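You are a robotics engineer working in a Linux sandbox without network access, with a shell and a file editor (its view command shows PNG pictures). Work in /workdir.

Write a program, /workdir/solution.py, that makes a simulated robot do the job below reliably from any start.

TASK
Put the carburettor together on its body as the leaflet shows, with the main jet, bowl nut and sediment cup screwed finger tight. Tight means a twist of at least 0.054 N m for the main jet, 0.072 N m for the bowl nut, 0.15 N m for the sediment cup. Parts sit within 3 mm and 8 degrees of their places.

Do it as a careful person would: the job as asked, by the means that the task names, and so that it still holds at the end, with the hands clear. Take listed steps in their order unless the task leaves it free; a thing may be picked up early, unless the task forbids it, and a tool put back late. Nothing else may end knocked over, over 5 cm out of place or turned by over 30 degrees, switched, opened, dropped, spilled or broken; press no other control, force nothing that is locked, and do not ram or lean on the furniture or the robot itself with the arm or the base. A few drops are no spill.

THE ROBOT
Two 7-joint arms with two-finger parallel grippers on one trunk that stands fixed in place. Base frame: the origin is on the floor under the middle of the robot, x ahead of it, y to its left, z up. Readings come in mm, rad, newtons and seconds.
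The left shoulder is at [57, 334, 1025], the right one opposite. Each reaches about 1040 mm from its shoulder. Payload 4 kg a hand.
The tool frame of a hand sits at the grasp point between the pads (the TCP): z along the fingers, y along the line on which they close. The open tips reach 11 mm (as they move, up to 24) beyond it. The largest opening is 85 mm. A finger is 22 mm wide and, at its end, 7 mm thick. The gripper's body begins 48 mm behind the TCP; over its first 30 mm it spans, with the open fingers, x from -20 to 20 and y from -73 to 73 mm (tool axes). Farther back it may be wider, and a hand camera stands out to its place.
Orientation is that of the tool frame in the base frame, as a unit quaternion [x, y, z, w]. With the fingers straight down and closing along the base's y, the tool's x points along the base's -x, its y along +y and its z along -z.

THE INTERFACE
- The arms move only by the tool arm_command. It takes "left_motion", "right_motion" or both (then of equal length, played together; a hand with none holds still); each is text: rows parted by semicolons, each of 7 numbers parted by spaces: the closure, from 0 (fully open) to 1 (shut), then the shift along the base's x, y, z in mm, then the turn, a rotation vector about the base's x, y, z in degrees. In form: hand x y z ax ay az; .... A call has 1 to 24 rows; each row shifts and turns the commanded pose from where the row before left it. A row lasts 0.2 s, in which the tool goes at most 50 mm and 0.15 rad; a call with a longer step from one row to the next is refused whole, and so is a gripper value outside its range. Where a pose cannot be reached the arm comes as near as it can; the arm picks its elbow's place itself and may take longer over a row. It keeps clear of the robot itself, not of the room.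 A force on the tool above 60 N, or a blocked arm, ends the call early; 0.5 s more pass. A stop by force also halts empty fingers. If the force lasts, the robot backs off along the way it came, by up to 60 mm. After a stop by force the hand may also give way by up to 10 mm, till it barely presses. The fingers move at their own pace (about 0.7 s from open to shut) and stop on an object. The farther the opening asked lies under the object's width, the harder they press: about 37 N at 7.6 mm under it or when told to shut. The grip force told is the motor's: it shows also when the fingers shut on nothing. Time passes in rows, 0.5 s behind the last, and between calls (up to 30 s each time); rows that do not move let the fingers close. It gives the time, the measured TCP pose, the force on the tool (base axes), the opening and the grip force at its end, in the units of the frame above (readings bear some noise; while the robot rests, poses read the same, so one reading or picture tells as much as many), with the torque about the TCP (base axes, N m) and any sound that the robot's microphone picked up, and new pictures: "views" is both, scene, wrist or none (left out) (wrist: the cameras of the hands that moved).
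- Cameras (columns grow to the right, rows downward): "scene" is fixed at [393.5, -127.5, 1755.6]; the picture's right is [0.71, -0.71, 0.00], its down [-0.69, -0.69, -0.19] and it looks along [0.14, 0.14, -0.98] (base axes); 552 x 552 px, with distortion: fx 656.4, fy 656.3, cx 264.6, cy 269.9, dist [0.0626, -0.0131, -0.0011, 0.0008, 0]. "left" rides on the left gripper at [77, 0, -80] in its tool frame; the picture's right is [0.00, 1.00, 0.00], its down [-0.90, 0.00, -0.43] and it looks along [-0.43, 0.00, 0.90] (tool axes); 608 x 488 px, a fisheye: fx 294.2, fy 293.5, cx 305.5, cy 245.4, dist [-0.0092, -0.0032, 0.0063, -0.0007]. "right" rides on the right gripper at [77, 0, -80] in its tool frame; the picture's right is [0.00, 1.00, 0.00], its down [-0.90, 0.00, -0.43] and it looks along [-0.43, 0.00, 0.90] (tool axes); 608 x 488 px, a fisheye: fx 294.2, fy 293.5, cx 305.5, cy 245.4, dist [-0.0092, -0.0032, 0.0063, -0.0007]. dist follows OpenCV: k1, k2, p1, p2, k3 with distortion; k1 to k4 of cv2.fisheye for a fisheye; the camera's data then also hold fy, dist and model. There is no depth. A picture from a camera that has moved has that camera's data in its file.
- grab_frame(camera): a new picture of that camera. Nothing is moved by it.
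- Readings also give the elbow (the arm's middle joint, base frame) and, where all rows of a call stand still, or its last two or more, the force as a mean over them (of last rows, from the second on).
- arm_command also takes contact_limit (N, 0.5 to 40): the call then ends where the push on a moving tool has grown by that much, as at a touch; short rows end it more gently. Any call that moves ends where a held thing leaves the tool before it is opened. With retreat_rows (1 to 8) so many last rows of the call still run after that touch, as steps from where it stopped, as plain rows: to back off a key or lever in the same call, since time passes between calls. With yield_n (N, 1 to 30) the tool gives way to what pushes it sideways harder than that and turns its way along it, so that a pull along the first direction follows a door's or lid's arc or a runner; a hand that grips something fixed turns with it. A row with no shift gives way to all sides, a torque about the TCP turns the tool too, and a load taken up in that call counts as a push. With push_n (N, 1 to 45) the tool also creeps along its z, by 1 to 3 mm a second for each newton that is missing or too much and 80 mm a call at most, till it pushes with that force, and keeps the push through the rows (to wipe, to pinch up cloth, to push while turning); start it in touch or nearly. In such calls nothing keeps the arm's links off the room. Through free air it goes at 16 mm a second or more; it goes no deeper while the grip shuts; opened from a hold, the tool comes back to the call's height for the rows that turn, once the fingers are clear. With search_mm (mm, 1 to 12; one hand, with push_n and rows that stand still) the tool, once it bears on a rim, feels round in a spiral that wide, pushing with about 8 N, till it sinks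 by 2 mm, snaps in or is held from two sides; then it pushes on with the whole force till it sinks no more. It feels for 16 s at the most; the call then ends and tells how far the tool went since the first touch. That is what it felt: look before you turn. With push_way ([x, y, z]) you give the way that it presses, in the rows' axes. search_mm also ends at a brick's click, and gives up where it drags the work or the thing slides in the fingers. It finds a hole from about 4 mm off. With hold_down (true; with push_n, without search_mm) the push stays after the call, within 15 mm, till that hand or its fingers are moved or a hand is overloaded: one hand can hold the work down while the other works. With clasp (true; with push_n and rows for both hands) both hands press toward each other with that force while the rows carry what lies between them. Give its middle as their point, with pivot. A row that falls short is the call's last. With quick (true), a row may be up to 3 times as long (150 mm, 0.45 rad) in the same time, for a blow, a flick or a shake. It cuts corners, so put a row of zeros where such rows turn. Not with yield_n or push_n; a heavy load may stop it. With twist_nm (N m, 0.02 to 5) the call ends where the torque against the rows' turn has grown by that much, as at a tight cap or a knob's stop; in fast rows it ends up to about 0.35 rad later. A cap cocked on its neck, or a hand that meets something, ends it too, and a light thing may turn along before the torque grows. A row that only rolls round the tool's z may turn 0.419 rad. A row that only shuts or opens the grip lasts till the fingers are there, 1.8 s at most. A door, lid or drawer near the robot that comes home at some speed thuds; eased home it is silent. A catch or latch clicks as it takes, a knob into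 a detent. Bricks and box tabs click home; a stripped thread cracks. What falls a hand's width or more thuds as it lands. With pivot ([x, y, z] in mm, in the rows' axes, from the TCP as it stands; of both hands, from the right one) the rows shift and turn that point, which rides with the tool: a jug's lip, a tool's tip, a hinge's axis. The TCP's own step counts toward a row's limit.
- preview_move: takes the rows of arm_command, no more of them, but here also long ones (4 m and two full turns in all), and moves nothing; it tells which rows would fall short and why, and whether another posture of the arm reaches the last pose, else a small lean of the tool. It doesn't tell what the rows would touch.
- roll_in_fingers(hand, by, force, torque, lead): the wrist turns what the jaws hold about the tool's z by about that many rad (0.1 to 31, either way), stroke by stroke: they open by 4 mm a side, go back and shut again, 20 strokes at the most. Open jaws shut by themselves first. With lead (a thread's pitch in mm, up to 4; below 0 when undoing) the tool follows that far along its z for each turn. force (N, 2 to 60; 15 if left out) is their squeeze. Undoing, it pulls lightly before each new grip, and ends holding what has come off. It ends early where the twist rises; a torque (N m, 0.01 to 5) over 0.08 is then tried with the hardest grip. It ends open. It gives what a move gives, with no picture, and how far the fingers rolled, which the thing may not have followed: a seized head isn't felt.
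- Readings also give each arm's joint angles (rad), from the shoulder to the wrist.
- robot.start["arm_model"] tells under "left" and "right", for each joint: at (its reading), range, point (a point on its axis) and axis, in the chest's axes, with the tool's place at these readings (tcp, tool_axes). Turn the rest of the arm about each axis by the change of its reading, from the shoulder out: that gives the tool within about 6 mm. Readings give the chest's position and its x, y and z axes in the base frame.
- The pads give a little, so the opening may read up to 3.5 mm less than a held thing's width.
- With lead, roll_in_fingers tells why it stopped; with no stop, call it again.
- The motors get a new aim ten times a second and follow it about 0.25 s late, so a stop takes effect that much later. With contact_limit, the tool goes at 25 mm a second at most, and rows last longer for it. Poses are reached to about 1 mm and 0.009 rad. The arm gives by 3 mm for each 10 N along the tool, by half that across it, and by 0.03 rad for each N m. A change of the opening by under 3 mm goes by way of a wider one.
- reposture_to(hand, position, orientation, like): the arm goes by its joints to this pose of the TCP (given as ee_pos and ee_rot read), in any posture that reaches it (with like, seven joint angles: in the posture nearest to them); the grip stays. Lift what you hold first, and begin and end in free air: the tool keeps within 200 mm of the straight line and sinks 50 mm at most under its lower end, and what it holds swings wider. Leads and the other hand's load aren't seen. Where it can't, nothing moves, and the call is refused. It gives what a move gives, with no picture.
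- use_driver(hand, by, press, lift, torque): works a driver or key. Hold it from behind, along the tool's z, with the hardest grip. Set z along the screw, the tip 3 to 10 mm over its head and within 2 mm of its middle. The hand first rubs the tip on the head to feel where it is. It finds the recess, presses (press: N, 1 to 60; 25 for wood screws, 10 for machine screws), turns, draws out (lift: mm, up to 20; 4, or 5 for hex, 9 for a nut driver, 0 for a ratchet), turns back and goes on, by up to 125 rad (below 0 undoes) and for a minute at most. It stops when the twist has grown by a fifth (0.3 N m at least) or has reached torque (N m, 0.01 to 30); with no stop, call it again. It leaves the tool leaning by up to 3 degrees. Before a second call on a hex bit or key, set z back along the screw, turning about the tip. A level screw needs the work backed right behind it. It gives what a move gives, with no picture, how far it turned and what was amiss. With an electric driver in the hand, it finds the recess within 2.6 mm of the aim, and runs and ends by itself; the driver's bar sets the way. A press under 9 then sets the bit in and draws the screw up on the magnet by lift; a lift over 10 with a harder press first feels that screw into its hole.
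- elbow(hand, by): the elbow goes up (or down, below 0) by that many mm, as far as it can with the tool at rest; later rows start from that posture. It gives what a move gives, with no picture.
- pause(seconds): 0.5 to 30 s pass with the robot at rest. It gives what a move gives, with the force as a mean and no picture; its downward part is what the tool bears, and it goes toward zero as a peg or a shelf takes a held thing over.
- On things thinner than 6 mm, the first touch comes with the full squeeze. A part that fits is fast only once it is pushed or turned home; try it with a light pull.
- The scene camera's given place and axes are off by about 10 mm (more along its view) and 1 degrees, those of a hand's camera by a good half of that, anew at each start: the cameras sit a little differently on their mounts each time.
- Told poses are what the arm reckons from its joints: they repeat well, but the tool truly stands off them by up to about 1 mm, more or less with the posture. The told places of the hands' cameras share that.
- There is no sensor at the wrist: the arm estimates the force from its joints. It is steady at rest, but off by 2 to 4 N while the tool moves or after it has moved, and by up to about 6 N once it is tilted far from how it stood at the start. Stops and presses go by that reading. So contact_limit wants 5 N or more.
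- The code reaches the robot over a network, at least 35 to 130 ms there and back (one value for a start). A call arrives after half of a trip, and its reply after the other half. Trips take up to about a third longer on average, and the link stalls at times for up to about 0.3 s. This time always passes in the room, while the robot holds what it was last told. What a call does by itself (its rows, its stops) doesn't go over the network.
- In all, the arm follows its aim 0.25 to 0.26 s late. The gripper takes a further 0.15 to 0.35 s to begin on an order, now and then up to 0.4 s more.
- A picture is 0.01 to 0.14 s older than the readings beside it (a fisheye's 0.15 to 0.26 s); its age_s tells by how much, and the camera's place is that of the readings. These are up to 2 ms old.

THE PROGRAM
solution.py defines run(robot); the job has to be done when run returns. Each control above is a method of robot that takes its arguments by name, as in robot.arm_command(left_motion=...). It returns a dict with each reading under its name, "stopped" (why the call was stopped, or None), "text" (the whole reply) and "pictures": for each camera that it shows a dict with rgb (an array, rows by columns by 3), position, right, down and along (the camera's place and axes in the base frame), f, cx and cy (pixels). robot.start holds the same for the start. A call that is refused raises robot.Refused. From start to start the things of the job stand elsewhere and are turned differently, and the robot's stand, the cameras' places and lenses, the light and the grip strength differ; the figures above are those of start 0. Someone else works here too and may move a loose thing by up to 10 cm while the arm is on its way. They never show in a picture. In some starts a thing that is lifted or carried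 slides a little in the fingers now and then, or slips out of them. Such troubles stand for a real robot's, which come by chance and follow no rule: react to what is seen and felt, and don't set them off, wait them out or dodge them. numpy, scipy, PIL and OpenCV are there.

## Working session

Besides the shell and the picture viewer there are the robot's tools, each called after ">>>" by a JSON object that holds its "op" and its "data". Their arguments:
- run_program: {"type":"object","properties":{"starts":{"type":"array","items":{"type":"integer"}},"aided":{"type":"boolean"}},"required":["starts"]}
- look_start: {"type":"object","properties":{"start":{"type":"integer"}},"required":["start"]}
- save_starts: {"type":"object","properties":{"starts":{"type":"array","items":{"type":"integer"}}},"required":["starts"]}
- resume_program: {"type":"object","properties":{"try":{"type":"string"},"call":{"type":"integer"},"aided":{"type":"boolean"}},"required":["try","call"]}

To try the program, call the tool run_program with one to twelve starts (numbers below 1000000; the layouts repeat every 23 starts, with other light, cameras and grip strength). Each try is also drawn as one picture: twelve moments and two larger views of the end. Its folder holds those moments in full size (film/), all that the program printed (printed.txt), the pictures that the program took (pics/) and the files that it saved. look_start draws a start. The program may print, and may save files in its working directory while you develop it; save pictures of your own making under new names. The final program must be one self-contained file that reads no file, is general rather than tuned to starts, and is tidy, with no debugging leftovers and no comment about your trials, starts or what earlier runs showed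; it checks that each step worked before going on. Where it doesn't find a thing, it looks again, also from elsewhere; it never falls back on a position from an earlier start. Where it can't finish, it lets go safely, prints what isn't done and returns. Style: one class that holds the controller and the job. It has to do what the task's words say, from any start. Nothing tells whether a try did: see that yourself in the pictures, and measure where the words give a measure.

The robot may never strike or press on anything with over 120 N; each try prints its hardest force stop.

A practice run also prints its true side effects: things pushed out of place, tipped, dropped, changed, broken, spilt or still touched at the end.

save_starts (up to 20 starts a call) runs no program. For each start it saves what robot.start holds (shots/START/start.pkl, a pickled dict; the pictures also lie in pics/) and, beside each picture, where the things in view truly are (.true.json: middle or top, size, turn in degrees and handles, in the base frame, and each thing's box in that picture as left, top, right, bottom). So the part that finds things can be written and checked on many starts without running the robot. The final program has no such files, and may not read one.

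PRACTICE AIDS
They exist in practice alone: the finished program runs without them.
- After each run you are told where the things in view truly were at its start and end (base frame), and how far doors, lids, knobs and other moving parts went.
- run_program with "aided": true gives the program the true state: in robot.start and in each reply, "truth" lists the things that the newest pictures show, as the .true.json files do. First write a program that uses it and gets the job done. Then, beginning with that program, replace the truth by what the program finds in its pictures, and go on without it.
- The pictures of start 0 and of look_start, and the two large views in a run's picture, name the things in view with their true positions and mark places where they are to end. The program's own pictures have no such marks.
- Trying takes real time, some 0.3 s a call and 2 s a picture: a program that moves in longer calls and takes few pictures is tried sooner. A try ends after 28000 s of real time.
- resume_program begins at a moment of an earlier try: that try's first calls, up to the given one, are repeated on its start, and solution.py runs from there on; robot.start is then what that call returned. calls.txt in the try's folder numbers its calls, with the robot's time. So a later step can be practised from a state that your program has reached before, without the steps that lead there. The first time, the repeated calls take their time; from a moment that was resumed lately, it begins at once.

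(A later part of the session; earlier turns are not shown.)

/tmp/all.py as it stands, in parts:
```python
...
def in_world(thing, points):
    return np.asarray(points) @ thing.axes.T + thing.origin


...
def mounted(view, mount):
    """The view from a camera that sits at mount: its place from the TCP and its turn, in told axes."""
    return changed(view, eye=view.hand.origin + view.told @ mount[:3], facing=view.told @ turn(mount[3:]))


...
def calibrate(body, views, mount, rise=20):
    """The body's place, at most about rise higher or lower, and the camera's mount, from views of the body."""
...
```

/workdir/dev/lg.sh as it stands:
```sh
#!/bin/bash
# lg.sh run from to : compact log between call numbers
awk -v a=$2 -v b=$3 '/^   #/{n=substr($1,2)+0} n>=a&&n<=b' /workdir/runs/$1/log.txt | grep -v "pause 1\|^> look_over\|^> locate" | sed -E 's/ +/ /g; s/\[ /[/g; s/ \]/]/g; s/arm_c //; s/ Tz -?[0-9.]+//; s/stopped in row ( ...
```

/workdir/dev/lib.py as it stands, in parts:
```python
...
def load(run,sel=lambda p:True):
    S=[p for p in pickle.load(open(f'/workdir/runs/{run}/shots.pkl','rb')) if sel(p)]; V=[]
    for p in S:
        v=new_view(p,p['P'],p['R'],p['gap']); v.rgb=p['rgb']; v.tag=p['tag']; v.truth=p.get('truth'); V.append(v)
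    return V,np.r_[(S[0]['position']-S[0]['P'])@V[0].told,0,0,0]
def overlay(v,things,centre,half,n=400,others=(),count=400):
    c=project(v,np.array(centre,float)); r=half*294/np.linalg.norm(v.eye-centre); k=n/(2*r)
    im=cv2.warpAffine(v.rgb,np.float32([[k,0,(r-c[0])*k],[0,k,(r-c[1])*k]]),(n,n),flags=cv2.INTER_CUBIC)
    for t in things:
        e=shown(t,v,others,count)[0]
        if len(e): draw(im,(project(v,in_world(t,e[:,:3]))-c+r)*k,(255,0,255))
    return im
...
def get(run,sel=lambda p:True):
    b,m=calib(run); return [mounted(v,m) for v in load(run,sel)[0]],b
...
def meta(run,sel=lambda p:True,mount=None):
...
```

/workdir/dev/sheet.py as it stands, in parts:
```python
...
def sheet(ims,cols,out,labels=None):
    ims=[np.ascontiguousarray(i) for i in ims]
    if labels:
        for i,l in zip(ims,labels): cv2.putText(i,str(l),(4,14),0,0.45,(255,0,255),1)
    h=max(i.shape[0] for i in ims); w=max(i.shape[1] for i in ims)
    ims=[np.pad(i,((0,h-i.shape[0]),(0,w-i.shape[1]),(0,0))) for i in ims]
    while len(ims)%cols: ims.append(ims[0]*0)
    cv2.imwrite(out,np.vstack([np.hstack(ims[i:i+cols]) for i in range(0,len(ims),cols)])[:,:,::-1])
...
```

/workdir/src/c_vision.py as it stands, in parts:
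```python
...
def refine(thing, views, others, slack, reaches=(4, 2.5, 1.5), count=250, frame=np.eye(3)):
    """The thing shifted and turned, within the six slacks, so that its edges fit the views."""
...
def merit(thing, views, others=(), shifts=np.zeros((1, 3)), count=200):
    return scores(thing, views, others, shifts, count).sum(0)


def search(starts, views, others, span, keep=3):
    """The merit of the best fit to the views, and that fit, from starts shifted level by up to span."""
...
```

```bash
cd /workdir && dev/lg.sh 045_start49 98 150 | cut -c1-190 | grep -v "^ #1[01]" | head -70; grep -n "= survey\|= touch" runs/045_start49/log.txt
```

```text
 #99 170 1 [647.2 -51.6 873.6] [25.8 30.1] F [2.2 1.2 -0.7] g 59.9 0.0 
= fit 0.34 main jet at [606.8 14.8 748.12] tilt 0 | err [-0.2 -1.2 -5.9] true tilt 0
= choose_grasp main jet cost 1 direct True (array([0. , 0. , 19.7]), array([-30., 0.]))
> pick main jet
= see_grip [0.15 0.08 19.18] [-0.2 0.] merit 0.12 main jet at [607.13 14.85 772.62] tilt 0 | err [0.1 -1.1 -6.4] true tilt 1
> insert main jet
= see_grip [0.08 0.17 19.17] [-0.2 0.] merit 0.14 main jet at [678.42 -36.65 850.63] tilt 0 | err [-0.6 -0.6 -6.4] true tilt 1
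 #121 203 8 cl [678.4 -35.7 855.2] [44.9 -0.4] F [1. 0.3 -0.3] g 12.0 33.1 
= see_grip [0.01 0.2 19.16] [-0.2 0.] merit 0.15 main jet at [678.56 -35.96 836.04] tilt 0 | err [-0.4 -1. -6.] true tilt 0
 #124 206 4 cl [678.6 -35.7 848.3] [44.9 -0.1] F [0.3 0.8 0.] g 12.0 32.6 
 #125 206 1 [678.9 -35.7 848.5] [44.9 -0.8] F [0.8 0.3 0.] g 12.0 32.8 
 #126 208 3 cl [678.5 -35.9 845.6] [44.9 -0.7] F [0.7 -0.1 3.] g 12.0 33.0 
> screw main jet
 #127 263 roll_ 1 [678.8 -35.6 842.5] [-135.2 0.6] F [1.4 -0.3 0.7] g 38.9 0.0 fingers rolled: 12.566 | strokes: 5
 #128 264 1 [678.8 -35.7 845.2] [-135.2 0.4] F [1.2 0.2 0.3] g 38.9 0.0 
 #129 345 roll_ 1 [678.5 -35.9 842.1] [-75.2 -0.2] F [0.9 0.2 0.9] g 58.5 0.1 fingers rolled: 11.903 | strokes: 6 | stopped: the twist at the wrist ro
 #130 346 1 [678.5 -35.8 843.2] [-75.2 -0.2] F [0.8 0.5 0.6] g 58.5 0.2 
= roll ('main jet', 3) True
 #131 348 7 [678.5 -35.7 843.7] [61.5 -0.2] F [0.5 0.1 -0.9] g 58.5 0.0 
 #132 350 1 [678.5 -36. 843.1] [61.5 -0.2] F [0.7 0.2 -0.4] g 13.2 32.5 
 #134 353 8 [678.3 -36.2 843.1] [45.5 -0.2] F [0.7 -0.1 -0.5] g 12.0 32.8 STOP7 the torque grew by the amoun
 #135 354 5 [678. -36.4 843.1] [32. -0.2] F [1.7 -0.1 -0.5] g 13.2 32.7 
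 #136 356 1 [678. -36.4 843.3] [31.5 -0.2] F [1.8 -0.3 -1.] g 22.7 0.1 
= tighten main jet True
 #137 357 4 [678.3 -35.9 867.8] [31.6 -0.2] F [1.7 -0.2 -1.5] g 22.7 0.0 
 #138 358 1 [678.3 -36.1 867.8] [31.6 -0.2] F [1.8 -0.1 -1.4] g 0.0 26.7 
 #139 360 5 [686.2 -33.6 880.7] [45. 0.1] F [0.6 0.1 -0.5] g 0.0 26.2 
 #140 361 1 [685.2 -33.1 869.7] [45. 0.1] F [0.9 0. -1.2] g 0.0 26.2 
 #141 362 7 cl [685.3 -32.6 865.9] [45. -0.2] F [0.4 -0.6 0.2] g 0.0 26.7 STOP6 the force on the tool change
 #143 364 1 [686.1 -33.8 886.2] [45. -0.2] F [1.1 -0.4 -0.4] g 0.0 26.3 
= touch [3. -2. 102.8] 5.05
main jet: its thread did not catch
> recover
 #144 366 1 [686.1 -33.8 886.4] [44.5 -0.2] F [1.3 -0.4 -0.6] g 3.9 0.1 
 #145 367 5 [685.8 -33.8 915.7] [44.5 -0.2] F [0.9 0.1 -1.1] g 3.9 0.1 
 #146 369 1 [686.4 -33.5 915.2] [44.5 -0.4] F [1. -0.3 0.3] g 59.9 0.0 
 #147 371 6 [677.5 -36.5 898.4] [70.6 -0.] F [1.1 -0.2 -0.5] g 59.9 0.1 
 #150 375 14 [679.9 -36.5 898.4] [-19.6 0.1] F [-0.2 0.7 -1.1] g 59.9 0.0 
32:= touch [0, -5, 80] 4.85
116:= survey [678.76 -36.03 734.11] [  1.59 -38.83 -84.52  -0.02   0.19   0.02] table 734.11 missing []
216:= touch [  3.   -2.  102.8] 5.05
```

```bash
cd /workdir && dev/lg.sh 045_start57 520 566 | cut -c1-190; dev/lg.sh 045_start57 566 600 q | head
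```

```text
 #521 935 4 [404.7 -682.2 786.3] [-71.9 -0.1] F [0.5 -2.5 3.] g 4.5 39.8 
 #522 936 3 [404.6 -682.2 805.8] [-71.9 -0.1] F [-0.5 -1.7 2.9] g 4.5 39.8 
= see_grip [0.2 26.99 18.63] [0.8 -1.] merit 0.56 bowl seal at [379.13 -690.83 787.12] tilt 1 | err [0.1 -0.8 2.1] true tilt 2
> insert bowl seal
 #525 941 13 [404.6 -428. 867.7] [-0.2 0.5] F [0.1 -1.2 0.2] g 4.5 39.5 
= see_grip [0.37 27.04 18.64] [0.4 -1.] merit 0.46 bowl seal at [405.1 -455.3 849.31] tilt 1 | err [0.1 0.7 2.3] true tilt 2
 #528 945 8 cl [404.3 -429. 852.8] [0.3 0.5] F [-1.2 -1.3 1.7] g 4.5 39.3 
= see_grip [0.44 27.07 18.63] [0.3 -1.] merit 0.46 bowl seal at [405.16 -455.48 833.93] tilt 0 | err [0.2 0.5 1.9] true tilt 1
 #531 949 4 cl [404.2 -428.5 846.8] [-0.2 0.3] F [-0.7 -2.6 -0.2] g 4.5 39.5 
 #532 950 1 [404.2 -428.5 846.9] [-0.2 0.3] F [-0.5 -2.9 -0.3] g 8.0 0.0 
 #535 953 6 [405.1 -428.6 882.] [-0.2 0.3] F [-2.2 -2.4 0.3] g 8.0 0.0 
 #536 955 1 [404. -428.6 881.8] [-0.2 0.3] F [-2.1 -2.1 -0.6] g 74.9 0.0 
 #537 956 3 [405. -454.3 864.9] [-0.2 0.2] F [-1.2 -3.1 0.7] g 74.9 0.2 
 #538 957 4 [405.1 -455.2 827.1] [0.3 -0.1] F [-0.4 -2.7 0.9] g 74.9 0.2 
 #539 958 4 cl [405.6 -455.6 820.] [-0.2 0.] F [0. -2.8 1.5] g 74.9 0.1 
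 #540 960 1 [405.5 -455.5 820.] [-0.2 0.] F [-0.3 -3. 1.6] g 59.5 0.1 
 #541 961 1 [405.5 -455.5 820.] [-0.2 0.] F [-0.2 -3.1 1.4] g 64.6 0.1 
 #542 962 2 [405.2 -455.6 830.4] [-0.2 0.1] F [-0.1 -2.7 1.9] g 64.6 0.1 
 #543 963 1 [405.2 -455.4 830.5] [-0.2 0.1] F [-0.5 -2.6 2.] g 55.7 0.1 
 #544 964 1 [405.3 -455.4 829.3] [-0.2 0.1] F [-0.2 -2.5 1.5] g 55.7 0.0 
 #545 965 1 [405.3 -454.2 829.6] [-0.2 -0.7] F [0. -3.1 1.8] g 55.7 0.0 
 #546 965 1 [405.1 -455.3 829.3] [-0.2 -0.7] F [0.1 -3.2 1.9] g 55.7 0.1 
 #547 967 6 cl [405.2 -455.6 823.9] [0.1 -0.2] F [0.1 -1.7 2.3] g 56.0 0.5 STOP6 the force on the tool change
 #548 969 5 [404.5 -454.6 869.9] [0.1 -0.2] F [-2. -3.2 2.7] g 55.7 0.0 
 #549 970 1 [404.6 -454.7 869.7] [0.1 -0.2] F [-1.4 -3. 2.6] g 74.9 0.1 
 #550 973 14 [405.8 -455.2 865.6] [89.8 0.2] F [-1.4 -3.7 0.5] g 74.9 0.0 
 #551 975 4 [404.4 -454.5 827.2] [89.8 0.2] F [-1.8 -3.2 0.3] g 74.9 0.0 
 #552 976 4 cl [405.3 -455.1 819.6] [89.8 0.2] F [-0.9 -4. 0.6] g 74.9 0.1 
 #553 977 1 [405.9 -455.4 820.1] [89.8 -0.3] F [-1.4 -3.7 0.8] g 59.5 0.0 
 #554 978 1 [405.9 -455.4 820.1] [89.8 -0.3] F [-1.6 -3.7 0.8] g 64.6 0.1 
 #555 979 2 [404.4 -455.1 830.5] [90.2 0.2] F [-4.2 -1.8 1.5] g 64.6 0.1 
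 #556 980 1 [404.4 -455.1 830.5] [90.2 0.2] F [-4.1 -2. 1.6] g 55.7 0.0 
 #557 981 1 [405.4 -455.4 829.6] [90.2 0.2] F [-3.1 -1.2 1.2] g 55.7 0.0 
 #558 982 1 [405.6 -455.6 829.7] [90.3 1.] F [-2.8 -1.7 0.3] g 55.7 0.1 
 #559 983 6 cl [404.9 -454.4 824.4] [89.8 0.3] F [-1.3 -1.6 2.6] g 55.7 0.0 STOP5 the force on the tool change
 #560 985 5 [404.9 -455.6 870.2] [89.9 0.4] F [-1.3 -2.7 0.6] g 55.7 0.0 
> seated bowl seal
 #561 991 24 [413.4 -443.5 895.1] [-86.5 9.1] F [0.3 -0.4 2.4] g 55.7 0.1 
 #562 992 2 [406. -442.3 870.5] [-95.1 9.7] F [0.1 -2.6 3.1] g 55.7 0.0 
 #565 999 22 [398. -465. 870.5] [55.4 10.] F [-1.4 -3.8 0.2] g 55.7 0.0 
SEAT bowl seal 0.10 stuck 0.13 (array([0.46, -0.42, 5.16]), 2) | true (array([-128.92, -85.19, -48.56]), 180)
SEAT bowl seal 0.10 stuck 0.13 (array([0.46, -0.42, 5.16]), 2) | true (array([-128.92, -85.19, -48.56]), 180)
SEAT bowl seal 0.11 stuck 0.15 (array([-1.01, 0.86, 8.54]), 6) | true (array([-128.92, -85.19, -48.56]), 180)
bowl seal: it is not in its seat
> recover
> seated bowl seal
SEAT bowl seal 0.10 stuck 0.14 (array([0.35, -0.21, 4.4]), 2) | true (array([-128.92, -85.19, -48.56]), 180)
SEAT bowl seal 0.10 stuck 0.15 (array([-1.26, 0.7 , 8.17]), 4) | true (array([-128.92, -85.19, -48.56]), 180)
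= fit -0.01 bowl seal at [414.42 -457.01 801.6] tilt 0 | err [94.4 -131. 48.6] true tilt 180
= fit -0.02 bowl seal at [374.64 -695.56 759.65] tilt 0 | err [54.6 -369.6 6.6] true tilt 180
= fit -0.09 bowl seal at [431.37 -413.87 747.64] tilt 12 | err [111.4 -87.9 -5.4] true tilt 180
```

```bash
cd /workdir && for f in runs/03[79]_*/log.txt runs/045_*/log.txt; do echo -n "$(echo $f | cut -d/ -f2) rise $(grep -m1 '= touch \[0, -5' $f | awk '{print $NF}') : "; awk '/> insert bowl seal/{p=1} p&&/^   #/{match($0,/ g [0-9.]+ [0-9.]+/); printf "%s |", substr($0,RSTART+3,RLENGTH-3); p=0}' $f; echo; done; dev/lg.sh 045_start57 510 521 | cut -c1-150; cd dev; python3 - <<'E'
from lib import *
V=meta('045_start57',lambda p:526<p['n']<566)
print([(v.n,v.p['truth']['bowl seal']['centre']) for v in V])
b=V[-1].things['body']
ims=[overlay(v,[],in_world(b,[0,0,75]),70,330) for v in V]
sheet(ims,4,'/workdir/v/a.png',[v.n for v in V])
E
```

```text
037_start13 rise -0.82 : 4.4 16.8 |
037_start18 rise 0.59 : 
037_start2 rise -0.28 : 4.4 5.2 |
037_start20 rise 0.20 : 4.4 21.3 |
037_start21 rise 0.39 : 
037_start22 rise 0.22 : 
037_start4 rise 0.34 : 4.4 32.2 |4.8 10.1 |
037_start6 rise 0.68 : 4.3 27.0 |
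039_start28 rise 0.43 : 4.4 25.0 |
039_start29 rise 1.06 : 4.5 32.8 |
039_start32 rise 0.08 : 4.4 14.1 |
039_start40 rise 0.53 : 4.7 5.3 |
039_start41 rise 0.04 : 4.3 6.7 |
039_start42 rise 0.96 : 4.3 29.2 |
039_start44 rise -0.43 : 4.4 38.1 |
039_start45 rise 0.17 : 4.3 10.7 |
045_start46 rise 0.56 : 4.8 10.3 |
045_start47 rise 0.74 : 4.8 20.2 |
045_start49 rise 4.85 : 
045_start53 rise 0.17 : 
045_start54 rise 0.03 : 4.8 23.9 |
045_start56 rise 0.68 : 4.3 31.3 |
045_start57 rise 0.58 : 4.5 39.5 |4.8 9.7 |
045_start58 rise 0.41 : 4.3 28.3 |
045_start60 rise 0.26 : 
045_start61 rise 0.41 : 
045_start62 rise 0.03 : 4.7 25.5 |
 #510 921 14 [380.1 -690.4 830.1] [-93.6 -0.1] F [0.9 -2. 1.2] g 60.8 0.1 
= fit 0.65 bowl seal at [379.39 -690.47 759.67] tilt 0 | err [0.4 -0.5 0.7] true tilt 0
= choose_grasp bowl seal cost 16 direct True (array([0. , 26.95, 20.91]), array([90., 0.]))
> pick bowl seal
 #513 926 5 [405. -682.5 805.4] [-72.2 -0.1] F [-1. -0.7 -0.2] g 60.8 0.1 
 #514 927 1 [405. -682.5 805.4] [-72.2 -0.2] F [-0.9 -1. 0.1] g 16.0 0.0 
 #515 928 1 [405.4 -681.5 791.7] [-71.6 0.1] F [-3.5 -1.9 3.1] g 16.0 0.1 
 #518 931 6 cl [404.9 -682.2 781.] [-71.9 -0.1] F [-1.4 -1.7 1.4] g 16.0 0.1 
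 #519 932 1 [404.8 -682.2 781.] [-71.9 -0.1] F [-0.1 -2.1 2.2] g 4.5 39.5 
 #521 935 4 [404.7 -682.2 786.3] [-71.9 -0.1] F [0.5 -2.5 3.] g 4.5 39.8 
[(527, [405.0, -456.0, 847.0]), (530, [405.0, -456.0, 832.0]), (534, [404.0, -458.0, 826.0]), (564, [352.0, -441.0, 854.0])]
```

View /workdir/v/a.png

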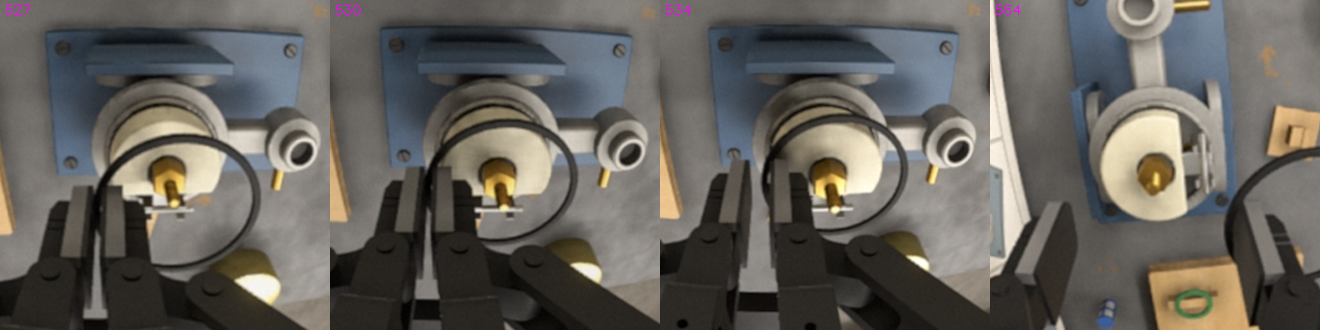

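```bash
cd /workdir/dev && cat > t1.py <<'E'
from lib import *
for run,lo,hi in (('045_start57',532,535),('044_start40',278,286),('045_start58',0,0)):
    V=meta(run,lambda p:lo<p['n']<hi)
    for v in V:
        t=v.things['bowl seal']; o=[x for k,x in v.things.items() if k!='bowl seal']
        f=refine(t,[v],o,[2,2,1,2,2,0]); w,g=search([t],[v],o,4)
        print(run,v.n,t.origin,v.p['truth']['bowl seal']['centre'],merit(t,[v],o),merit(f,[v],o),f.origin,w,g.origin)
V=meta('045_start49',lambda p:p['n']<56); print([(v.n,v.p['stack'][-30:]) for v in V])
M=[v for v in V if 'body' in v.things]
for v in V: print(v.n, v.things.get('body') and v.things['body'].origin, v.p['mount'])
E
python3 t1.py; sed -n '/^def calibrate/,/^def /p;/^def search/,/^def /p' ../src/c_vision.py
```

```text
045_start57 534 [ 404.65 -455.34  827.84] [404.0, -458.0, 826.0] [0.27] [0.32] [ 404.69 -455.37  828.6 ] 0.44552637979717286 [ 404.89 -457.69  827.85]
044_start40 280 [679.57 -35.78 827.46] [676.0, -36.0, 826.0] [0.4] [0.57] [677.57 -35.89 826.59] 0.5515115328361352 [678.   -35.6  827.45]
044_start40 285 [679.57 -35.78 827.46] [678.0, -35.0, 801.0] [-0.01] [0.] [679.05 -36.05 827.55] 0.11147963155421096 [683.45 -33.29 827.45]
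[(6, 'persist/persist/survey'), (9, 'persist/persist/survey'), (12, 'persist/persist/survey'), (15, 'persist/persist/survey'), (18, 'persist/persist/survey'), (21, 'persist/persist/survey'), (24, 'persist/persist/survey'), (27, 'persist/persist/survey'), (37, 'survey/look_over'), (40, 'survey/look_over'), (43, 'survey/look_over'), (46, 'survey/look_over'), (49, 'survey/look_over'), (52, 'survey/look_over'), (55, 'survey/look_over')]
6 None [   0.29  -35.57 -104.61    0.      0.      0.  ]
9 [677.05 -33.1  740.  ] [   0.29  -35.57 -104.61    0.      0.      0.  ]
12 [677.05 -33.1  740.  ] [   0.29  -35.57 -104.61    0.      0.      0.  ]
15 [677.05 -33.1  740.  ] [   0.29  -35.57 -104.61    0.      0.      0.  ]
18 [677.05 -33.1  740.  ] [   0.29  -35.57 -104.61    0.      0.      0.  ]
21 [677.05 -33.1  740.  ] [   0.29  -35.57 -104.61    0.      0.      0.  ]
24 [677.05 -33.1  740.  ] [   0.29  -35.57 -104.61    0.      0.      0.  ]
27 [678.83 -35.68 734.11] [  2.61 -39.13 -89.99  -0.6   -0.15  -0.14]
37 [678.83 -35.68 734.11] [  2.61 -39.13 -89.99  -0.6   -0.15  -0.14]
40 [678.83 -35.68 734.11] [  2.61 -39.13 -89.99  -0.6   -0.15  -0.14]
43 [678.83 -35.68 734.11] [  2.61 -39.13 -89.99  -0.6   -0.15  -0.14]
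46 [678.83 -35.68 734.11] [  2.61 -39.13 -89.99  -0.6   -0.15  -0.14]
49 [678.83 -35.68 734.11] [  2.61 -39.13 -89.99  -0.6   -0.15  -0.14]
52 [678.83 -35.68 734.11] [  2.61 -39.13 -89.99  -0.6   -0.15  -0.14]
55 [678.76 -36.03 734.11] [  1.59 -38.83 -84.52  -0.02   0.19   0.02]
def search(starts, views, others, span, keep=3):
    """The merit of the best fit to the views, and that fit, from starts shifted level by up to span."""
    scale = max(view.focal[0] / np.linalg.norm(view.eye - starts[0].origin) for view in views)
    step = np.clip(2.2 / scale, span / 10, span / 3)
    shifts = grid(span, span, 0, step=step)
    options = []
    for thing in starts:
        merits = merit(thing, views, others, shifts, 60)
        options.append((merits.max(), placed(thing.shape, thing.origin + shifts[merits.argmax()], thing.axes)))
    reaches = np.geomspace(max(4, 2 * step * scale), 1.5, 4)
    fits = []
    for _, thing in sorted(options, key=lambda option: -option[0])[:keep]:
        askew = round(tilt(thing)) % 90 > 0
        fit = refine(thing, views, others, [step, step, .1 + askew, 8 * askew, 8 * askew, 8], reaches, 150)
        fits.append((merit(fit, views, others)[0] - DOUBT * (int(tilt(thing) > 1) + askew), fit))
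    return best_of(fits)


def best_of(options):
def calibrate(body, views, mount, rise=20):
    """The body's place, at most about rise higher or lower, and the camera's mount, from views of the body."""
    found = []
    for view in views:
        view = [mounted(view, mount)]
        shifts = grid(16, 16, 0, step=1.)
        own = placed(BODY, body.origin + shifts[merit(body, view, (), shifts).argmax()], body.axes)
        own = refine(own, view, (), [5, 5, 10, 1, 1, 3], (5, 3, 2), 600)
        found += matches(own, view[0], (), 2, 600)
    slack = [20, 20, rise, 0, 0, 5, 6, 6, 6, 1, 1, 1]
    change = None
    for spread in 10, 3, 1, .5, .5:
        change = solve(lambda x: misses(shifted(body, x), found, mount + x[6:]),
                       np.concatenate([m.weights for m in found]), slack, spread, change)
        if spread <= 1:
            found = [m for view in views
                     for m in matches(shifted(body, change), mounted(view, mount + change[6:]), (), 2, 1200)]
    return shifted(body, change), mount + change[6:]
```

```bash
cd /workdir && dev/lg.sh 045_start61 270 275 | cut -c1-170;  dev/lg.sh 045_start61 495 513 | grep -v "^= fit" | cut -c1-170; grep "^= fit" runs/045_start61/log.txt | awk '{print $3}' | wc -l; grep "^= fit [0-9.-]* float at" runs/045_start61/log.txt | sort -k3 -n -r | head -5 | cut -c1-150
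```

```text
 #271 566 4 [549.5 187.9 771.] [-80.6 0.] F [-0.2 0.9 -1.6] g 46.0 31.6 
 #272 567 3 [549.7 187.8 791.1] [-80.6 0.] F [0.4 -0.3 -2.3] g 46.0 31.2 
= see_grip [0.47 0.04 17.33] [0.2 0.] merit 0.48 float at [549.79 187.23 773.27] tilt 0 | err [-0.2 -0.8 0.3] true tilt 0
 #275 575 22 [485.4 -9.7 841.1] [-80.6 0.] F [0.6 -1.3 -0.2] g 46.0 31.4 
 #495 1707 19 [448.4 308.4 887.8] [-167.8 -9.8] F [1.1 1.2 0.6] g 74.8 0.1 
 #498 1743 18 [472.3 -118.3 907.4] [72. -0.1] F [1.6 2.2 0.8] g 74.8 0.0 
 #501 1747 14 [483.7 -121.8 908.] [-17.9 -10.] F [1.2 -1.4 -0.1] g 74.8 0.1 
 #504 1770 23 [652.8 -446.6 871.9] [104.8 33.7] F [2.4 -1.4 0.3] g 74.8 0.2 the right wrist leant on something, up to 47 N | hardest press of base, tr
float: the hand was stopped on its way
> recover
 #505 1771 1 [652.9 -446.7 872.] [104.8 33.7] F [2.2 -1.7 0.1] g 78.8 0.0 hardest press of base, trunk or arm so far: 47 N | stops so far: 1
 #506 1772 5 [657. -462.7 896.] [104.8 33.7] F [0.3 0.8 1.6] g 78.8 0.1 hardest press of base, trunk or arm so far: 47 N | stops so far: 1
 #507 1773 1 [657. -462.6 896.2] [104.8 33.7] F [0.3 0.8 1.2] g 78.8 0.1 hardest press of base, trunk or arm so far: 47 N | stops so far: 1
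 #508 1779 24 [681.2 -158.2 1110.1] [85. 26.3] F [-3.7 0. 2.9] g 79.6 0.1 hardest press of base, trunk or arm so far: 47 N | stops so far: 2, the hard
float: the hand was stopped on its way
> recover
 #509 1781 1 [679.4 -157.5 1109.4] [85. 26.3] F [-3.5 0.4 -0.2] g 82.8 0.0 hardest press of base, trunk or arm so far: 47 N | stops so far: 2, the har
 #510 1782 5 [678.7 -171.4 1132.5] [85.8 26.] F [-4.8 1.9 -3.4] g 82.8 0.0 hardest press of base, trunk or arm so far: 47 N | stops so far: 2, the har
 #511 1783 1 [678.7 -171.3 1132.5] [85.8 26.1] F [-5. 1.8 -3.1] g 82.8 0.1 hardest press of base, trunk or arm so far: 47 N | stops so far: 2, the har
 #512 1784 16 [680.4 -128. 1124.5] [81.1 25.1] F [-5.2 0.9 -0.5] g 83.5 0.0 hardest press of base, trunk or arm so far: 47 N | stops so far: 3, the ha
float: the hand was stopped on its way
> recover
 #513 1786 1 [680.1 -128.1 1124.8] [81.1 25.1] F [0. 0.6 0.2] g 84.5 0.1 hardest press of base, trunk or arm so far: 47 N | stops so far: 3, the harde
843
= fit 0.43 float at [549.58 187.83 747.76] tilt 0 | err [-0.4 -0.2 -0.2] true tilt 0
= fit 0.37 float at [549.67 187.52 747.77] tilt 0 | err [-0.3 -0.5 -0.2] true tilt 0
= fit 0.30 float at [ 460.01 -126.15  827.81] tilt 0 | err [ -43.  -109.1   64.8] true tilt 90
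= fit 0.29 float at [ 260.03 -547.45  762.75] tilt 90 | err [-243.  -530.4   -0.2] true tilt 90
= fit 0.27 float at [ 256.37 -390.49  762.76] tilt 90 | err [-246.6 -373.5   -0.2] true tilt 90
```

```bash
cd /workdir/dev && cat > t1.py <<'E'
from lib import *
import glob
for r in sorted(glob.glob('/workdir/runs/045_*')+glob.glob('/workdir/runs/03[79]_*')):
    M=pickle.load(open(r+'/meta.pkl','rb')); print(os.path.basename(r)[4:],(M[-1]['mount']-M[0]['mount']).round(1),end=' | ')
print()
V=meta('045_start49',lambda p:p['n']<56)
m0=V[0].p['mount']; b0=V[1].things['body']
def show(tag,b,m,W): print(tag,b.origin,m,merit(b,[mounted(v,m) for v in W]))
W=V[2:8]
b,m=calibrate(b0,W,m0); show('first',b,m,W)
b2,m2=calibrate(b,W,m); show('second',b2,m2,W)
b3,m3=calibrate(b2,W,m2); show('third',b3,m3,W)
b.origin[2]+=4.85
b4,m4=calibrate(b,V[2:],m,rise=0); show('touched',b4,m4,W)
b4,m4=calibrate(b4,V[2:],m4,rise=0); show('touched2',b4,m4,W)
b4,m4=calibrate(b4,V[2:],m4); show('free',b4,m4,W)
E
python3 t1.py
```

```text
start13 [  3.2   9.  -11.2  -0.1   0.6   0.4] | start18 [-5.8  2.4  1.5 -0.1  0.1 -0.2] | start2 [ 0.4  1.   7.9  0.  -0.5 -0.2] | start20 [-4.7  2.3 -3.8  0.1  0.7 -0. ] | start21 [-3.3 -0.1  5.5 -0.2 -0.  -0.1] | start22 [ 0.3 -3.  -5.4 -0.2 -0.2 -0. ] | start4 [-0.1  4.9  5.9 -0.2  0.  -0. ] | start6 [ 5.9 -4.2  0.5  0.4 -0.2 -0.2] | start28 [-4.1 -2.4  3.1 -0.5  0.5 -0.5] | start29 [-2.  -1.4  5.  -0.6 -0.1  0.2] | start32 [ 3.1  0.4  3.8  0.   0.4 -0.2] | start40 [-1.3  2.2  3.5 -0.4 -0.   0.5] | start41 [ 1.   3.8  7.6 -0.4 -0.1 -0.4] | start42 [ 2.   6.  -0.5  0.2  0.1 -0.1] | start44 [-6.1  6.   6.6  0.3  0.8  0.5] | start45 [ 2.   4.7 -6.   0.4 -0.2 -0.7] | start46 [-0.6  1.5 12.6 -0.4 -0.2 -0.2] | start47 [-2.8 -1.9  8.7 -0.1  0.2 -0.1] | start49 [ 1.3 -3.3 20.1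 -0.   0.2  0. ] | start53 [  6.5   0.5 -12.2   0.8   0.2   0.3] | start54 [-0.3 -6.8 -8.1 -0.1 -0.6 -0.1] | start56 [-3.   2.3  2.5 -0.6 -0.5  0.1] | start57 [ 7.7  1.6 -1.4 -0.6  0.4  0.8] | start58 [-4.4 -4.2 -1.4 -0.2  0.   0. ] | start60 [-1.3  1.7  1.9 -0.   0.   0.2] | start61 [ 5.5 -3.1  5.3 -0.2 -0.1  0.3] | start62 [-1.  -1.  -7.  -0.1 -0.3 -0.4] | 
first [678.83 -35.68 734.11] [  2.61 -39.13 -89.99  -0.6   -0.15  -0.14] [0.35]
second [678.1  -36.33 739.  ] [  0.71 -36.56 -88.73   0.01   0.51  -0.18] [0.48]
third [678.1  -36.33 739.  ] [  0.7  -36.55 -88.73   0.01   0.51  -0.19] [0.47]
touched [678.11 -36.27 738.96] [  1.59 -36.32 -88.78   0.1    0.21  -0.03] [0.47]
touched2 [678.11 -36.27 738.96] [  1.59 -36.32 -88.78   0.1    0.21  -0.03] [0.48]
free [678.11 -36.27 738.95] [  1.59 -36.32 -88.77   0.1    0.21  -0.03] [0.48]
```

```bash
cd /workdir && dev/lg.sh 045_start53 168 345 q | grep -v "^>" | cut -c1-150; echo; dev/lg.sh 045_start54 91 200 q | grep -v "^>" | cut -c1-140 | head -40
```

```text
= see_grip [3.99 0.06 28.86] [0.2 -0.] merit 0.28 needle at [295.65 -590.09 774.75] tilt 0 | err [-0.4 -0.1 -0.2] true tilt 1
needle: FORCED DROP
= fit 0.28 needle at [285.76 -596.02 742.65] tilt 90 | err [-0.2 -1. -0.4] true tilt 90
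= choose_grasp needle cost 142 direct False (array([-5.5 , 0. , 22.14]), array([-180., -90.]))
 #190 418 7 cl [289.9 -592.9 764.2] [35.7 -0.1] F [0.3 -0.6 0.8] g 16.0 0.1 
 #191 419 3 cl [289.9 -592.9 764.1] [35.7 -0.1] F [-0.5 -0.2 1.7] g 16.0 0.2 STOP3 the force on the tool change
= see_grip [-5.19 0. 21.55] [-57.3 -0.] merit 0.06 needle at [285.86 -595.58 767.16] tilt 90 | err [-0.1 -0.6 0.2] true tilt 88
 #200 436 17 cl [410.8 -666.2 764.2] [-133.1 0.] F [-0.4 -0.6 2.4] g 5.5 26.6 STOP15 the force on the tool change
= fit 0.28 needle at [413.4 -662.19 742.63] tilt 90 | err [-0.6 0.8 -0.4] true tilt 90
= choose_grasp needle cost 132 direct False (array([4.5 , -0. , 22.14]), array([-180., -90.]))
 #215 465 7 cl [416. -658. 764.9] [-126.9 0.2] F [-0.1 -0.1 0.5] g 16.8 0.0 
 #216 466 3 cl [416.2 -658.1 764.4] [-126.9 0.2] F [-1. -0.2 2.1] g 16.8 0.0 STOP3 the force on the tool change
= see_grip [4.1 -0.01 21.46] [-57.3 0.1] merit 0.20 needle at [413.57 -661.02 767.25] tilt 90 | err [0.6 1. 0.3] true tilt 90
 #224 478 17 cl [417.8 -659.2 764.] [-133.3 0.2] F [0.2 0. 1.2] g 5.5 26.5 STOP16 the force on the tool change
= fit 0.27 needle at [413.9 -663.5 742.64] tilt 90 | err [-0.1 -0.5 -0.4] true tilt 90
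= choose_grasp needle cost 132 direct False (array([4.5 , -0. , 22.14]), array([180., -90.]))
 #239 510 7 cl [417. -660.3 764.6] [-137.5 0.] F [0.7 0.6 0.4] g 16.4 0.1 
 #241 512 3 cl [418.8 -660.7 764.3] [-137.5 0.] F [-0.3 0.8 0.8] g 16.4 0.1 STOP3 the force on the tool change
= see_grip [4.78 0.02 21.44] [-57.3 -0.2] merit 0.26 needle at [415.09 -663.64 767.66] tilt 90 | err [0.1 0.4 -0.3] true tilt 92
 #249 524 17 cl [417.9 -658.4 764.3] [-133.1 -0.2] F [-1.6 0.5 1.7] g 5.5 26.7 STOP15 the force on the tool change
= fit 0.28 needle at [418.73 -662.65 742.64] tilt 90 | err [4.7 -0.7 -0.4] true tilt 90
= choose_grasp needle cost 62 direct False (array([0.97, 0. , 25.68]), array([-0., 70.]))
needle: it has been moved
= fit 0.28 needle at [418.62 -662.59 742.65] tilt 90 | err [4.6 -0.6 -0.4] true tilt 90
= choose_grasp needle cost 66 direct False (array([-5.5 , 0. , 27.59]), array([-180., -40.]))
 #274 570 elbow 1 [393.5 -689.3 781.] [47.5 49.8] F [-0.3 0.9 -3.8] g 60.1 0.0 
 #279 576 8 cl [407.2 -675.9 764.2] [47.3 50.1] F [-1.2 0.7 -3.] g 16.8 0.1 
 #280 578 3 cl [407. -676.6 764.] [47.2 49.9] F [-2.3 1.8 -2.9] g 16.8 0.0 STOP3 the force on the tool change
= see_grip [-4.72 0.01 27.26] [-36.9 -0.] merit 0.09 needle at [418.65 -663.05 767.55] tilt 90 | err [1.7 1.9 -0.5] true tilt 91
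 #289 595 17 cl [449.3 -742.4 765.5] [-104.9 -40.] F [0.8 -0.1 -2.6] g 5.5 27.0 STOP17 the force on the tool change
= fit 0.23 needle at [458.13 -722.57 749.96] tilt 0 | err [3.1 -0.6 -0.] true tilt 178
= choose_grasp needle cost 0 direct True (array([4. , 0. , 28.64]), array([-40., 0.]))
 #304 618 7 cl [454.9 -719.8 778.2] [-41.7 -0.3] F [-0.7 -0.4 0.6] g 16.0 0.2 
= see_grip [3.61 -0. 28.53] [-0.2 -0.] merit 0.06 needle at [458.08 -722.97 774.76] tilt 0 | err [3.1 -2. -0.2] true tilt 174
= see_grip [3.59 -0. 28.53] [-0.2 -0.] merit 0.10 needle at [389.52 -505.07 840.05] tilt 0 | err [2.5 0.9 0.1] true tilt 174
 #315 633 7 cl [386. -505.2 854.9] [-0. -0.5] F [-1.4 -0.5 0.2] g 5.5 26.9 
= see_grip [3.59 -0.01 28.53] [-0.2 0.] merit 0.04 needle at [389.56 -505.23 826.64] tilt 0 | err [2.6 0.8 -0.4] true tilt 174
 #318 636 4 cl [385.6 -504.5 847.2] [0. -0.1] F [1.7 0.1 -0.2] g 5.5 27.2 
SEAT needle -0.04 stuck -0.08 (array([0.94, 0.03, 6.11]), 5) | true (array([1.05, -2.4 , 11.04]), 180)
SEAT needle -0.08 stuck -0.07 (array([0.87, 0.02, 6.33]), 6) | true (array([1.05, -2.4 , 11.04]), 180)
needle: it is not in its seat
SEAT needle -0.02 stuck 0.02 (array([-0.09, -0.39, 3.09]), 5) | true (array([1.05, -2.4 , 11.04]), 180)
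SEAT needle -0.05 stuck -0.01 (array([0.26, -0.45, 9.37]), 3) | true (array([1.05, -2.4 , 11.04]), 180)

= fit 0.24 main jet at [361.27 -530.82 759.7] tilt 0 | err [0.3 0.2 -0.3] true tilt 0
= choose_grasp main jet cost 57 direct False (array([8. , -0. , 19.7]), array([-30., 0.]))
main jet: it has been moved
= fit 0.28 main jet at [361.28 -530.65 759.7] tilt 0 | err [0.3 0.3 -0.3] true tilt 0
= choose_grasp main jet cost 72 direct False (array([8. , -0. , 19.7]), array([-30., 0.]))
main jet: it has been moved
= fit 0.28 main jet at [361.22 -530.7 759.69] tilt 0 | err [0.2 0.3 -0.3] true tilt 0
= choose_grasp main jet cost 71 direct False (array([-8. , 0. , 19.7]), array([150., 0.]))
 #128 237 elbow 1 [353.8 -527.4 817.4] [157.2 -0.1] F [0.8 0.1 -0.1] g 60.0 0.1 
 #133 243 13 cl [354.4 -527.2 779.7] [157.7 0.2] F [1.4 0.9 1.1] g 22.8 0.1 
= see_grip [-8.22 0.06 20.08] [0.2 0.] merit 0.17 main jet at [361.63 -530.52 784.29] tilt 0 | err [0.6 -0.5 0.3] true tilt 0
 #141 258 17 cl [348.6 -717.1 773.5] [-142.2 0.1] F [1.8 0.8 1.1] g 12.0 26.8 STOP16 the force on the tool change
= fit 0.30 main jet at [354.77 -712.46 753.66] tilt 0 | err [-0.2 0.5 -0.3] true tilt 0
= choose_grasp main jet cost 1 direct True (array([0. , 0. , 19.7]), array([-90., 0.]))
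 #156 282 14 cl [354.3 -712. 773.1] [-79.3 -0.1] F [-0.1 0.4 2.3] g 22.8 0.0 
= see_grip [-0.19 0.02 19.54] [0.1 0.] merit 0.12 main jet at [354.76 -712.46 778.66] tilt 0 | err [-0.2 -0.5 -0.3] true tilt 0
= see_grip [-0.15 -0.01 19.54] [0.1 0.] merit 0.20 main jet at [405.05 -554.87 855.46] tilt 0 | err [0. 0.1 0.5] true tilt 2
 #167 297 7 cl [405.1 -555.4 860.7] [0.1 0.3] F [0.8 1.2 1.9] g 12.0 26.9 
= see_grip [-0.13 -0.03 19.55] [0.1 -0.] merit 0.16 main jet at [405.19 -555.47 841.45] tilt 0 | err [0.2 0.5 0.5] true tilt 3
 #170 300 4 cl [404.5 -554.8 854.5] [0.1 0.3] F [0.3 1.1 0.6] g 12.0 26.7 
 #171 302 3 cl [405.2 -554.9 852.7] [0.1 -0.] F [-0.5 0.6 1.4] g 12.0 26.1 STOP3 the force on the tool change
= bears main jet 93.5 short 1.5
= see_grip [-0.09 -0. 19.55] [0. 0.] merit 0.19 main jet at [404.78 -554.71 835.65] tilt 0 | err [-0.2 0.3 0.6] true tilt 0
 #175 305 1 cl [404. -555.2 855.2] [-0.3 0.3] F [1.1 0.6 0.5] g 12.0 26.8 
 #177 307 3 cl [404.4 -555.3 852.9] [-0.3 0.3] F [1.1 1.5 1.1] g 12.0 27.0 STOP3 the force on the tool change
= bears main jet 93.7 short 1.7
= see_grip [-0.04 0.03 19.56] [0. 0.] merit 0.20 main jet at [404.38 -555.13 835.54] tilt 0 | err [-0.6 -0.1 0.5] true tilt 2
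 #181 311 1 cl [405.3 -554.5 855.2] [0.1 0.] F [0.4 1.8 0.] g 12.0 27.0 
 #185 314 3 cl [405.5 -555.3 852.9] [0.1 0.] F [1.8 2.3 1.6] g 12.0 26.9 STOP3 the force on the tool change
= bears main jet 93.7 short 1.7
= see_grip [0. 0.04 19.56] [-0. 0.] merit 0.18 main jet at [405. -554.83 836.04] tilt 0 | err [0. 0.2 1.] true tilt 1
 #189 318 1 cl [404.9 -554.8 854.] [0.2 -0.1] F [1.4 1.2 1.8] g 12.0 26.8 
 #190 319 3 cl [405.2 -554.9 852.8] [0.1 -0.1] F [0.8 1.7 1.3] g 12.0 27.0 STOP3 the force on the tool change
= bears main jet 93.6 short 1.6
= see_grip [0.03 0.05 19.57] [-0. 0.] merit 0.18 main jet at [404.9 -555.37 835.73] tilt 0 | err [-0.1 -0.4 0.7] true tilt 1
 #194 323 1 cl [405.2 -555.2 854.7] [-0.2 -0.] F [0. 2.3 -0.5] g 12.0 26.9 
 #198 326 3 cl [404.9 -555. 853.4] [-0.2 -0.5] F [0.6 1. 0.2] g 12.0 26.5 STOP3 the force on the tool change
= bears main jet 94.2 short 2.2
= see_grip [0.06 0.07 19.57] [-0. 0.] merit 0.11 main jet at [404.8 -555.34 835.83] tilt 1 | err [-0.2 -0.3 1.8] true tilt 2
```

```bash
cd /workdir && dev/lg.sh 045_start60 490 545 | grep -v "^>" | cut -c1-150 | tail -32;  dev/lg.sh 045_start57 870 925 | grep -v "^>" | cut -c1-150 | head -40; cd dev; python3 - <<'E'
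from lib import *
ims=[]
V=meta('045_start60',lambda p:p['n']>540); 
for v in V[:4]: ims.append(overlay(v,[v.things['hinge pin']] if 'hinge pin' in v.things else [],np.array([590,-59,745.]),30,300))
V=meta('045_start57',lambda p:875<p['n']<925)
for v in V[-8:]: ims.append(overlay(v,[],np.array([397,-327,761.]),30,300))
V=meta('045_start53',lambda p:250<p['n']<305)
for v in V[:2]+V[-3:-1]: ims.append(overlay(v,[],np.array(v.p['truth']['float needle']['centre']),20,300))
sheet(ims,4,'/workdir/v/a.png',list(range(len(ims))))
E
```

```text
 #505 1133 1 [683.3 -31.1 846.1] [18.4 -0.1] F [-0.4 -2. 4.9] g 18.4 2.2 
 #506 1135 5 [683.1 -29.9 874.4] [18.4 -0.] F [-1.6 1.4 1.5] g 17.6 0.2 
 #507 1137 1 [683.1 -29.9 874.3] [18.4 -0.1] F [-1. 0.3 1.4] g 60.0 0.1 
 #508 1139 7 [687.3 -26.8 894.] [-19.2 0.1] F [-1.7 0. 0.9] g 60.0 0.0 
 #511 1144 14 [687.8 -25.5 894.3] [71. -0.2] F [0.6 -0.2 1.] g 60.0 0.1 
= fit 0.27 hinge pin at [687.64 -28.16 823.2] tilt 0 | err [97.6 30.8 78.2] true tilt 22
= choose_grasp hinge pin cost 36 direct True (array([5. , -0. , 23.1]), array([-0., 0.]))
 #514 1150 6 [683.5 -32.2 867.7] [39.8 -0.1] F [0.7 0. 1.5] g 60.0 0.2 
 #515 1152 1 [684. -31.7 867.5] [39.9 -0.1] F [-0.3 0.3 1.8] g 37.1 0.1 
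 #516 1153 1 [683.5 -31.4 855.6] [39.8 0.2] F [-2.1 -0.7 2.5] g 37.1 0.2 
 #519 1156 5 cl [683.5 -31.4 846.4] [39.9 0.] F [-0.2 1.1 2.6] g 37.1 0.0 
 #520 1157 3 cl [683.8 -31.8 844.6] [39.8 0.] F [-1.1 0.5 6.6] g 37.1 0.0 
 #521 1159 1 [683.6 -31.2 846.3] [39.6 0.3] F [-0.9 1.8 7.7] g 12.5 25.5 
hinge pin: the fingers missed it
 #523 1162 1 [683.6 -31.2 846.2] [39.9 0.3] F [-0.4 0.4 2.1] g 16.0 0.0 
 #524 1163 5 [683.5 -32.2 871.4] [39.6 0.1] F [-0.7 -0.6 2.7] g 16.0 0.2 
 #525 1165 1 [683.4 -31.7 871.3] [39.6 0.1] F [-1.5 0.9 3.1] g 60.8 0.0 
 #526 1167 6 [687.2 -28.3 892.9] [70.6 -0.1] F [-2.2 0.9 0.9] g 60.5 0.1 
 #529 1172 14 [688.2 -28. 893.5] [-19.3 -0.1] F [-1.1 1.8 2.] g 60.5 0.2 
= fit 0.26 hinge pin at [687.26 -28.4 823.2] tilt 0 | err [97.3 30.6 78.2] true tilt 22
= choose_grasp hinge pin cost 51 direct True (array([5. , 0. , 23.1]), array([-0., 0.]))
 #532 1179 9 [682.7 -31.2 869.] [33.6 0.1] F [0.1 0.7 2.5] g 60.8 0.1 
 #533 1181 1 [682.8 -31.3 868.5] [33.5 0.1] F [-0.7 0.7 2.6] g 36.5 0.0 
 #534 1182 1 [683.7 -30.8 856.7] [34. -0.1] F [-0.8 0.6 2.1] g 36.8 0.1 
 #537 1184 5 cl [682.8 -31.4 846.5] [33.5 0.2] F [-2.1 -0.9 0.5] g 36.8 0.1 
 #538 1186 3 cl [683.2 -31.5 844.9] [33.5 0.1] F [-2.7 0.4 1.5] g 36.8 0.7 STOP3 the force on the tool change
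 #539 1187 1 [683.8 -31.6 846.7] [33.6 0.3] F [-0.3 0. 3.5] g 12.8 25.5 
hinge pin: the fingers missed it
 #541 1190 1 [683.2 -31.4 846.2] [33.6 0.4] F [-0.6 -0.6 4.2] g 16.8 0.2 
 #542 1191 5 [683. -31.1 874.4] [33.6 0.3] F [-0.4 -0.2 -0.2] g 16.8 0.1 
 #543 1193 1 [683. -31.1 874.5] [33.6 0.3] F [-0.9 -0.1 -1.] g 60.5 0.1 
 #544 1195 7 [687.1 -28.7 892.8] [70.3 -0.] F [-2.1 1. 1.6] g 60.5 0.0 
 #871 1786 4 [398.4 -331. 788.8] [-0.3 -0.1] F [-3.2 -3.4 0.9] g 26.9 12.9 
 #872 1788 3 [398. -331.1 807.3] [-0.3 -0.1] F [-1.8 -1.9 0.1] g 26.9 12.5 
= see_grip [-0.54 -0.03 20.63] [0.4 0.] merit 0.61 cup seal at [397.71 -331.09 786.68] tilt 1 | err [-0.3 -0.1 -0.3] true tilt 2
 #875 1791 1 [398.3 -331.2 807.3] [-0.3 -0.1] F [-1.6 -1.9 0.3] g 52.5 0.1 
 #877 1794 1 [398.3 -331.2 807.3] [-0.3 -0.1] F [-1.4 -1.8 0.7] g 52.5 0.1 
cup seal: FORCED DROP
 #878 1795 1 [398.2 -331.2 807.3] [-0.3 -0.1] F [-1.2 -1.8 0.6] g 56.3 0.1 
 #879 1797 5 [398.3 -331.1 837.7] [-0.3 -0.] F [-0.3 -2.8 1.5] g 56.3 0.0 
 #880 1798 1 [398.7 -331.1 837.9] [-0.3 -0.] F [0. -2.3 1.2] g 60.5 0.1 
 #881 1800 8 [397.8 -330.9 819.9] [-45.3 -0.3] F [0.3 -1.9 2.2] g 60.5 0.1 
 #884 1805 14 [396.6 -331. 820.6] [44.7 0.3] F [-1.8 -2.2 1.8] g 60.5 0.2 
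= fit 0.35 cup seal at [397.9 -325.81 758.39] tilt 22 | err [-0.1 -0.8 -1.6] true tilt 31
= choose_grasp cup seal cost inf direct None None
= choose_grasp cup seal cost inf direct None None
cup seal: the hand cannot get at it
 #887 1816 1 [396.9 -331.1 821.] [44.6 0.3] F [-2.3 -3.6 0.8] g 64.3 0.0 
 #888 1818 5 [397.3 -331.4 851.5] [44.5 0.3] F [-2.8 -3.1 2.] g 64.3 0.0 
 #889 1818 1 [397.2 -331.3 851.1] [44.5 0.2] F [-2.4 -3.2 2.3] g 64.3 0.0 
 #890 1820 4 [406.4 -316.8 828.6] [45.8 -9.8] F [-0.8 -2.3 1.9] g 64.3 0.1 
 #893 1825 14 [398.6 -325.3 829.2] [-44.2 -0.6] F [0.6 -2.3 1.] g 64.3 0.0 
= fit 0.40 cup seal at [397.72 -325.68 758.97] tilt 24 | err [-0.3 -0.7 -1.] true tilt 31
= choose_grasp cup seal cost 36 direct True (array([-0. , -0. , 23.62]), array([179., 9.]))
= choose_grasp cup seal cost 187 direct False (array([-0. , -0. , 23.62]), array([1., 164.]))
 #896 1834 10 [397.9 -294.8 797.3] [-89.8 40.4] F [-1. -2.6 3.] g 64.3 0.0 
 #897 1836 elbow 1 [397.8 -294.8 797.1] [-89.7 40.5] F [-1.7 -3.8 1.5] g 64.3 0.2 
 #898 1837 1 [397.8 -294.8 797.1] [-89.7 40.5] F [-1.6 -3.7 1.8] g 38.4 0.0 
 #899 1838 1 [398.9 -303.4 786.7] [-89.9 40.] F [-1.2 -1.4 2.5] g 38.4 0.1 
 #902 1841 6 cl [398.2 -309.7 778.] [-90.1 39.9] F [-0.6 -1.9 2.5] g 38.4 0.1 
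 #903 1842 3 cl [398.2 -309.5 776.4] [-90.1 39.8] F [-1. -2.4 3.] g 38.4 0.1 STOP3 the force on the tool change
 #904 1843 2 [398.1 -309.5 776.3] [-90.1 40.] F [-1. -3.2 9.8] g 38.4 0.1 
 #905 1845 1 [398.6 -308.4 777.3] [-90.2 40.1] F [1.1 -1.9 13.2] g 26.2 9.8 
 #907 1847 5 [398. -309.5 779.4] [-90.2 40.] F [-0.2 -4. 0.9] g 23.0 0.3 STOP5 the held thing left the tool
cup seal: it slipped out of the fingers
 #908 1848 1 [398. -309.5 779.4] [-90.1 39.9] F [-0.2 -4.6 0.9] g 27.2 0.1 
 #909 1850 5 [398. -289.8 802.9] [-90.1 40.] F [-0.8 -1.5 2.4] g 27.2 0.1 
 #910 1851 1 [398. -289.9 802.8] [-90.1 40.] F [-0.8 -2.1 2.4] g 60.5 0.1 
 #911 1854 10 [398.5 -326. 820.4] [-44.2 0.3] F [-0.8 -2.7 -0.2] g 60.5 0.2 
 #914 1859 14 [405.8 -317.8 818.7] [45.7 -10.2] F [0.5 -1.2 0.7] g 60.5 0.0 
 #915 1860 elbow 1 [405.9 -317.7 819.] [45.7 -10.1] F [0.1 -1.8 -0.2] g 60.5 0.1 
= fit 0.18 cup seal at [394.5 -328.81 753.49] tilt 0 | err [-2.5 -1.8 -7.5] true tilt 37
```

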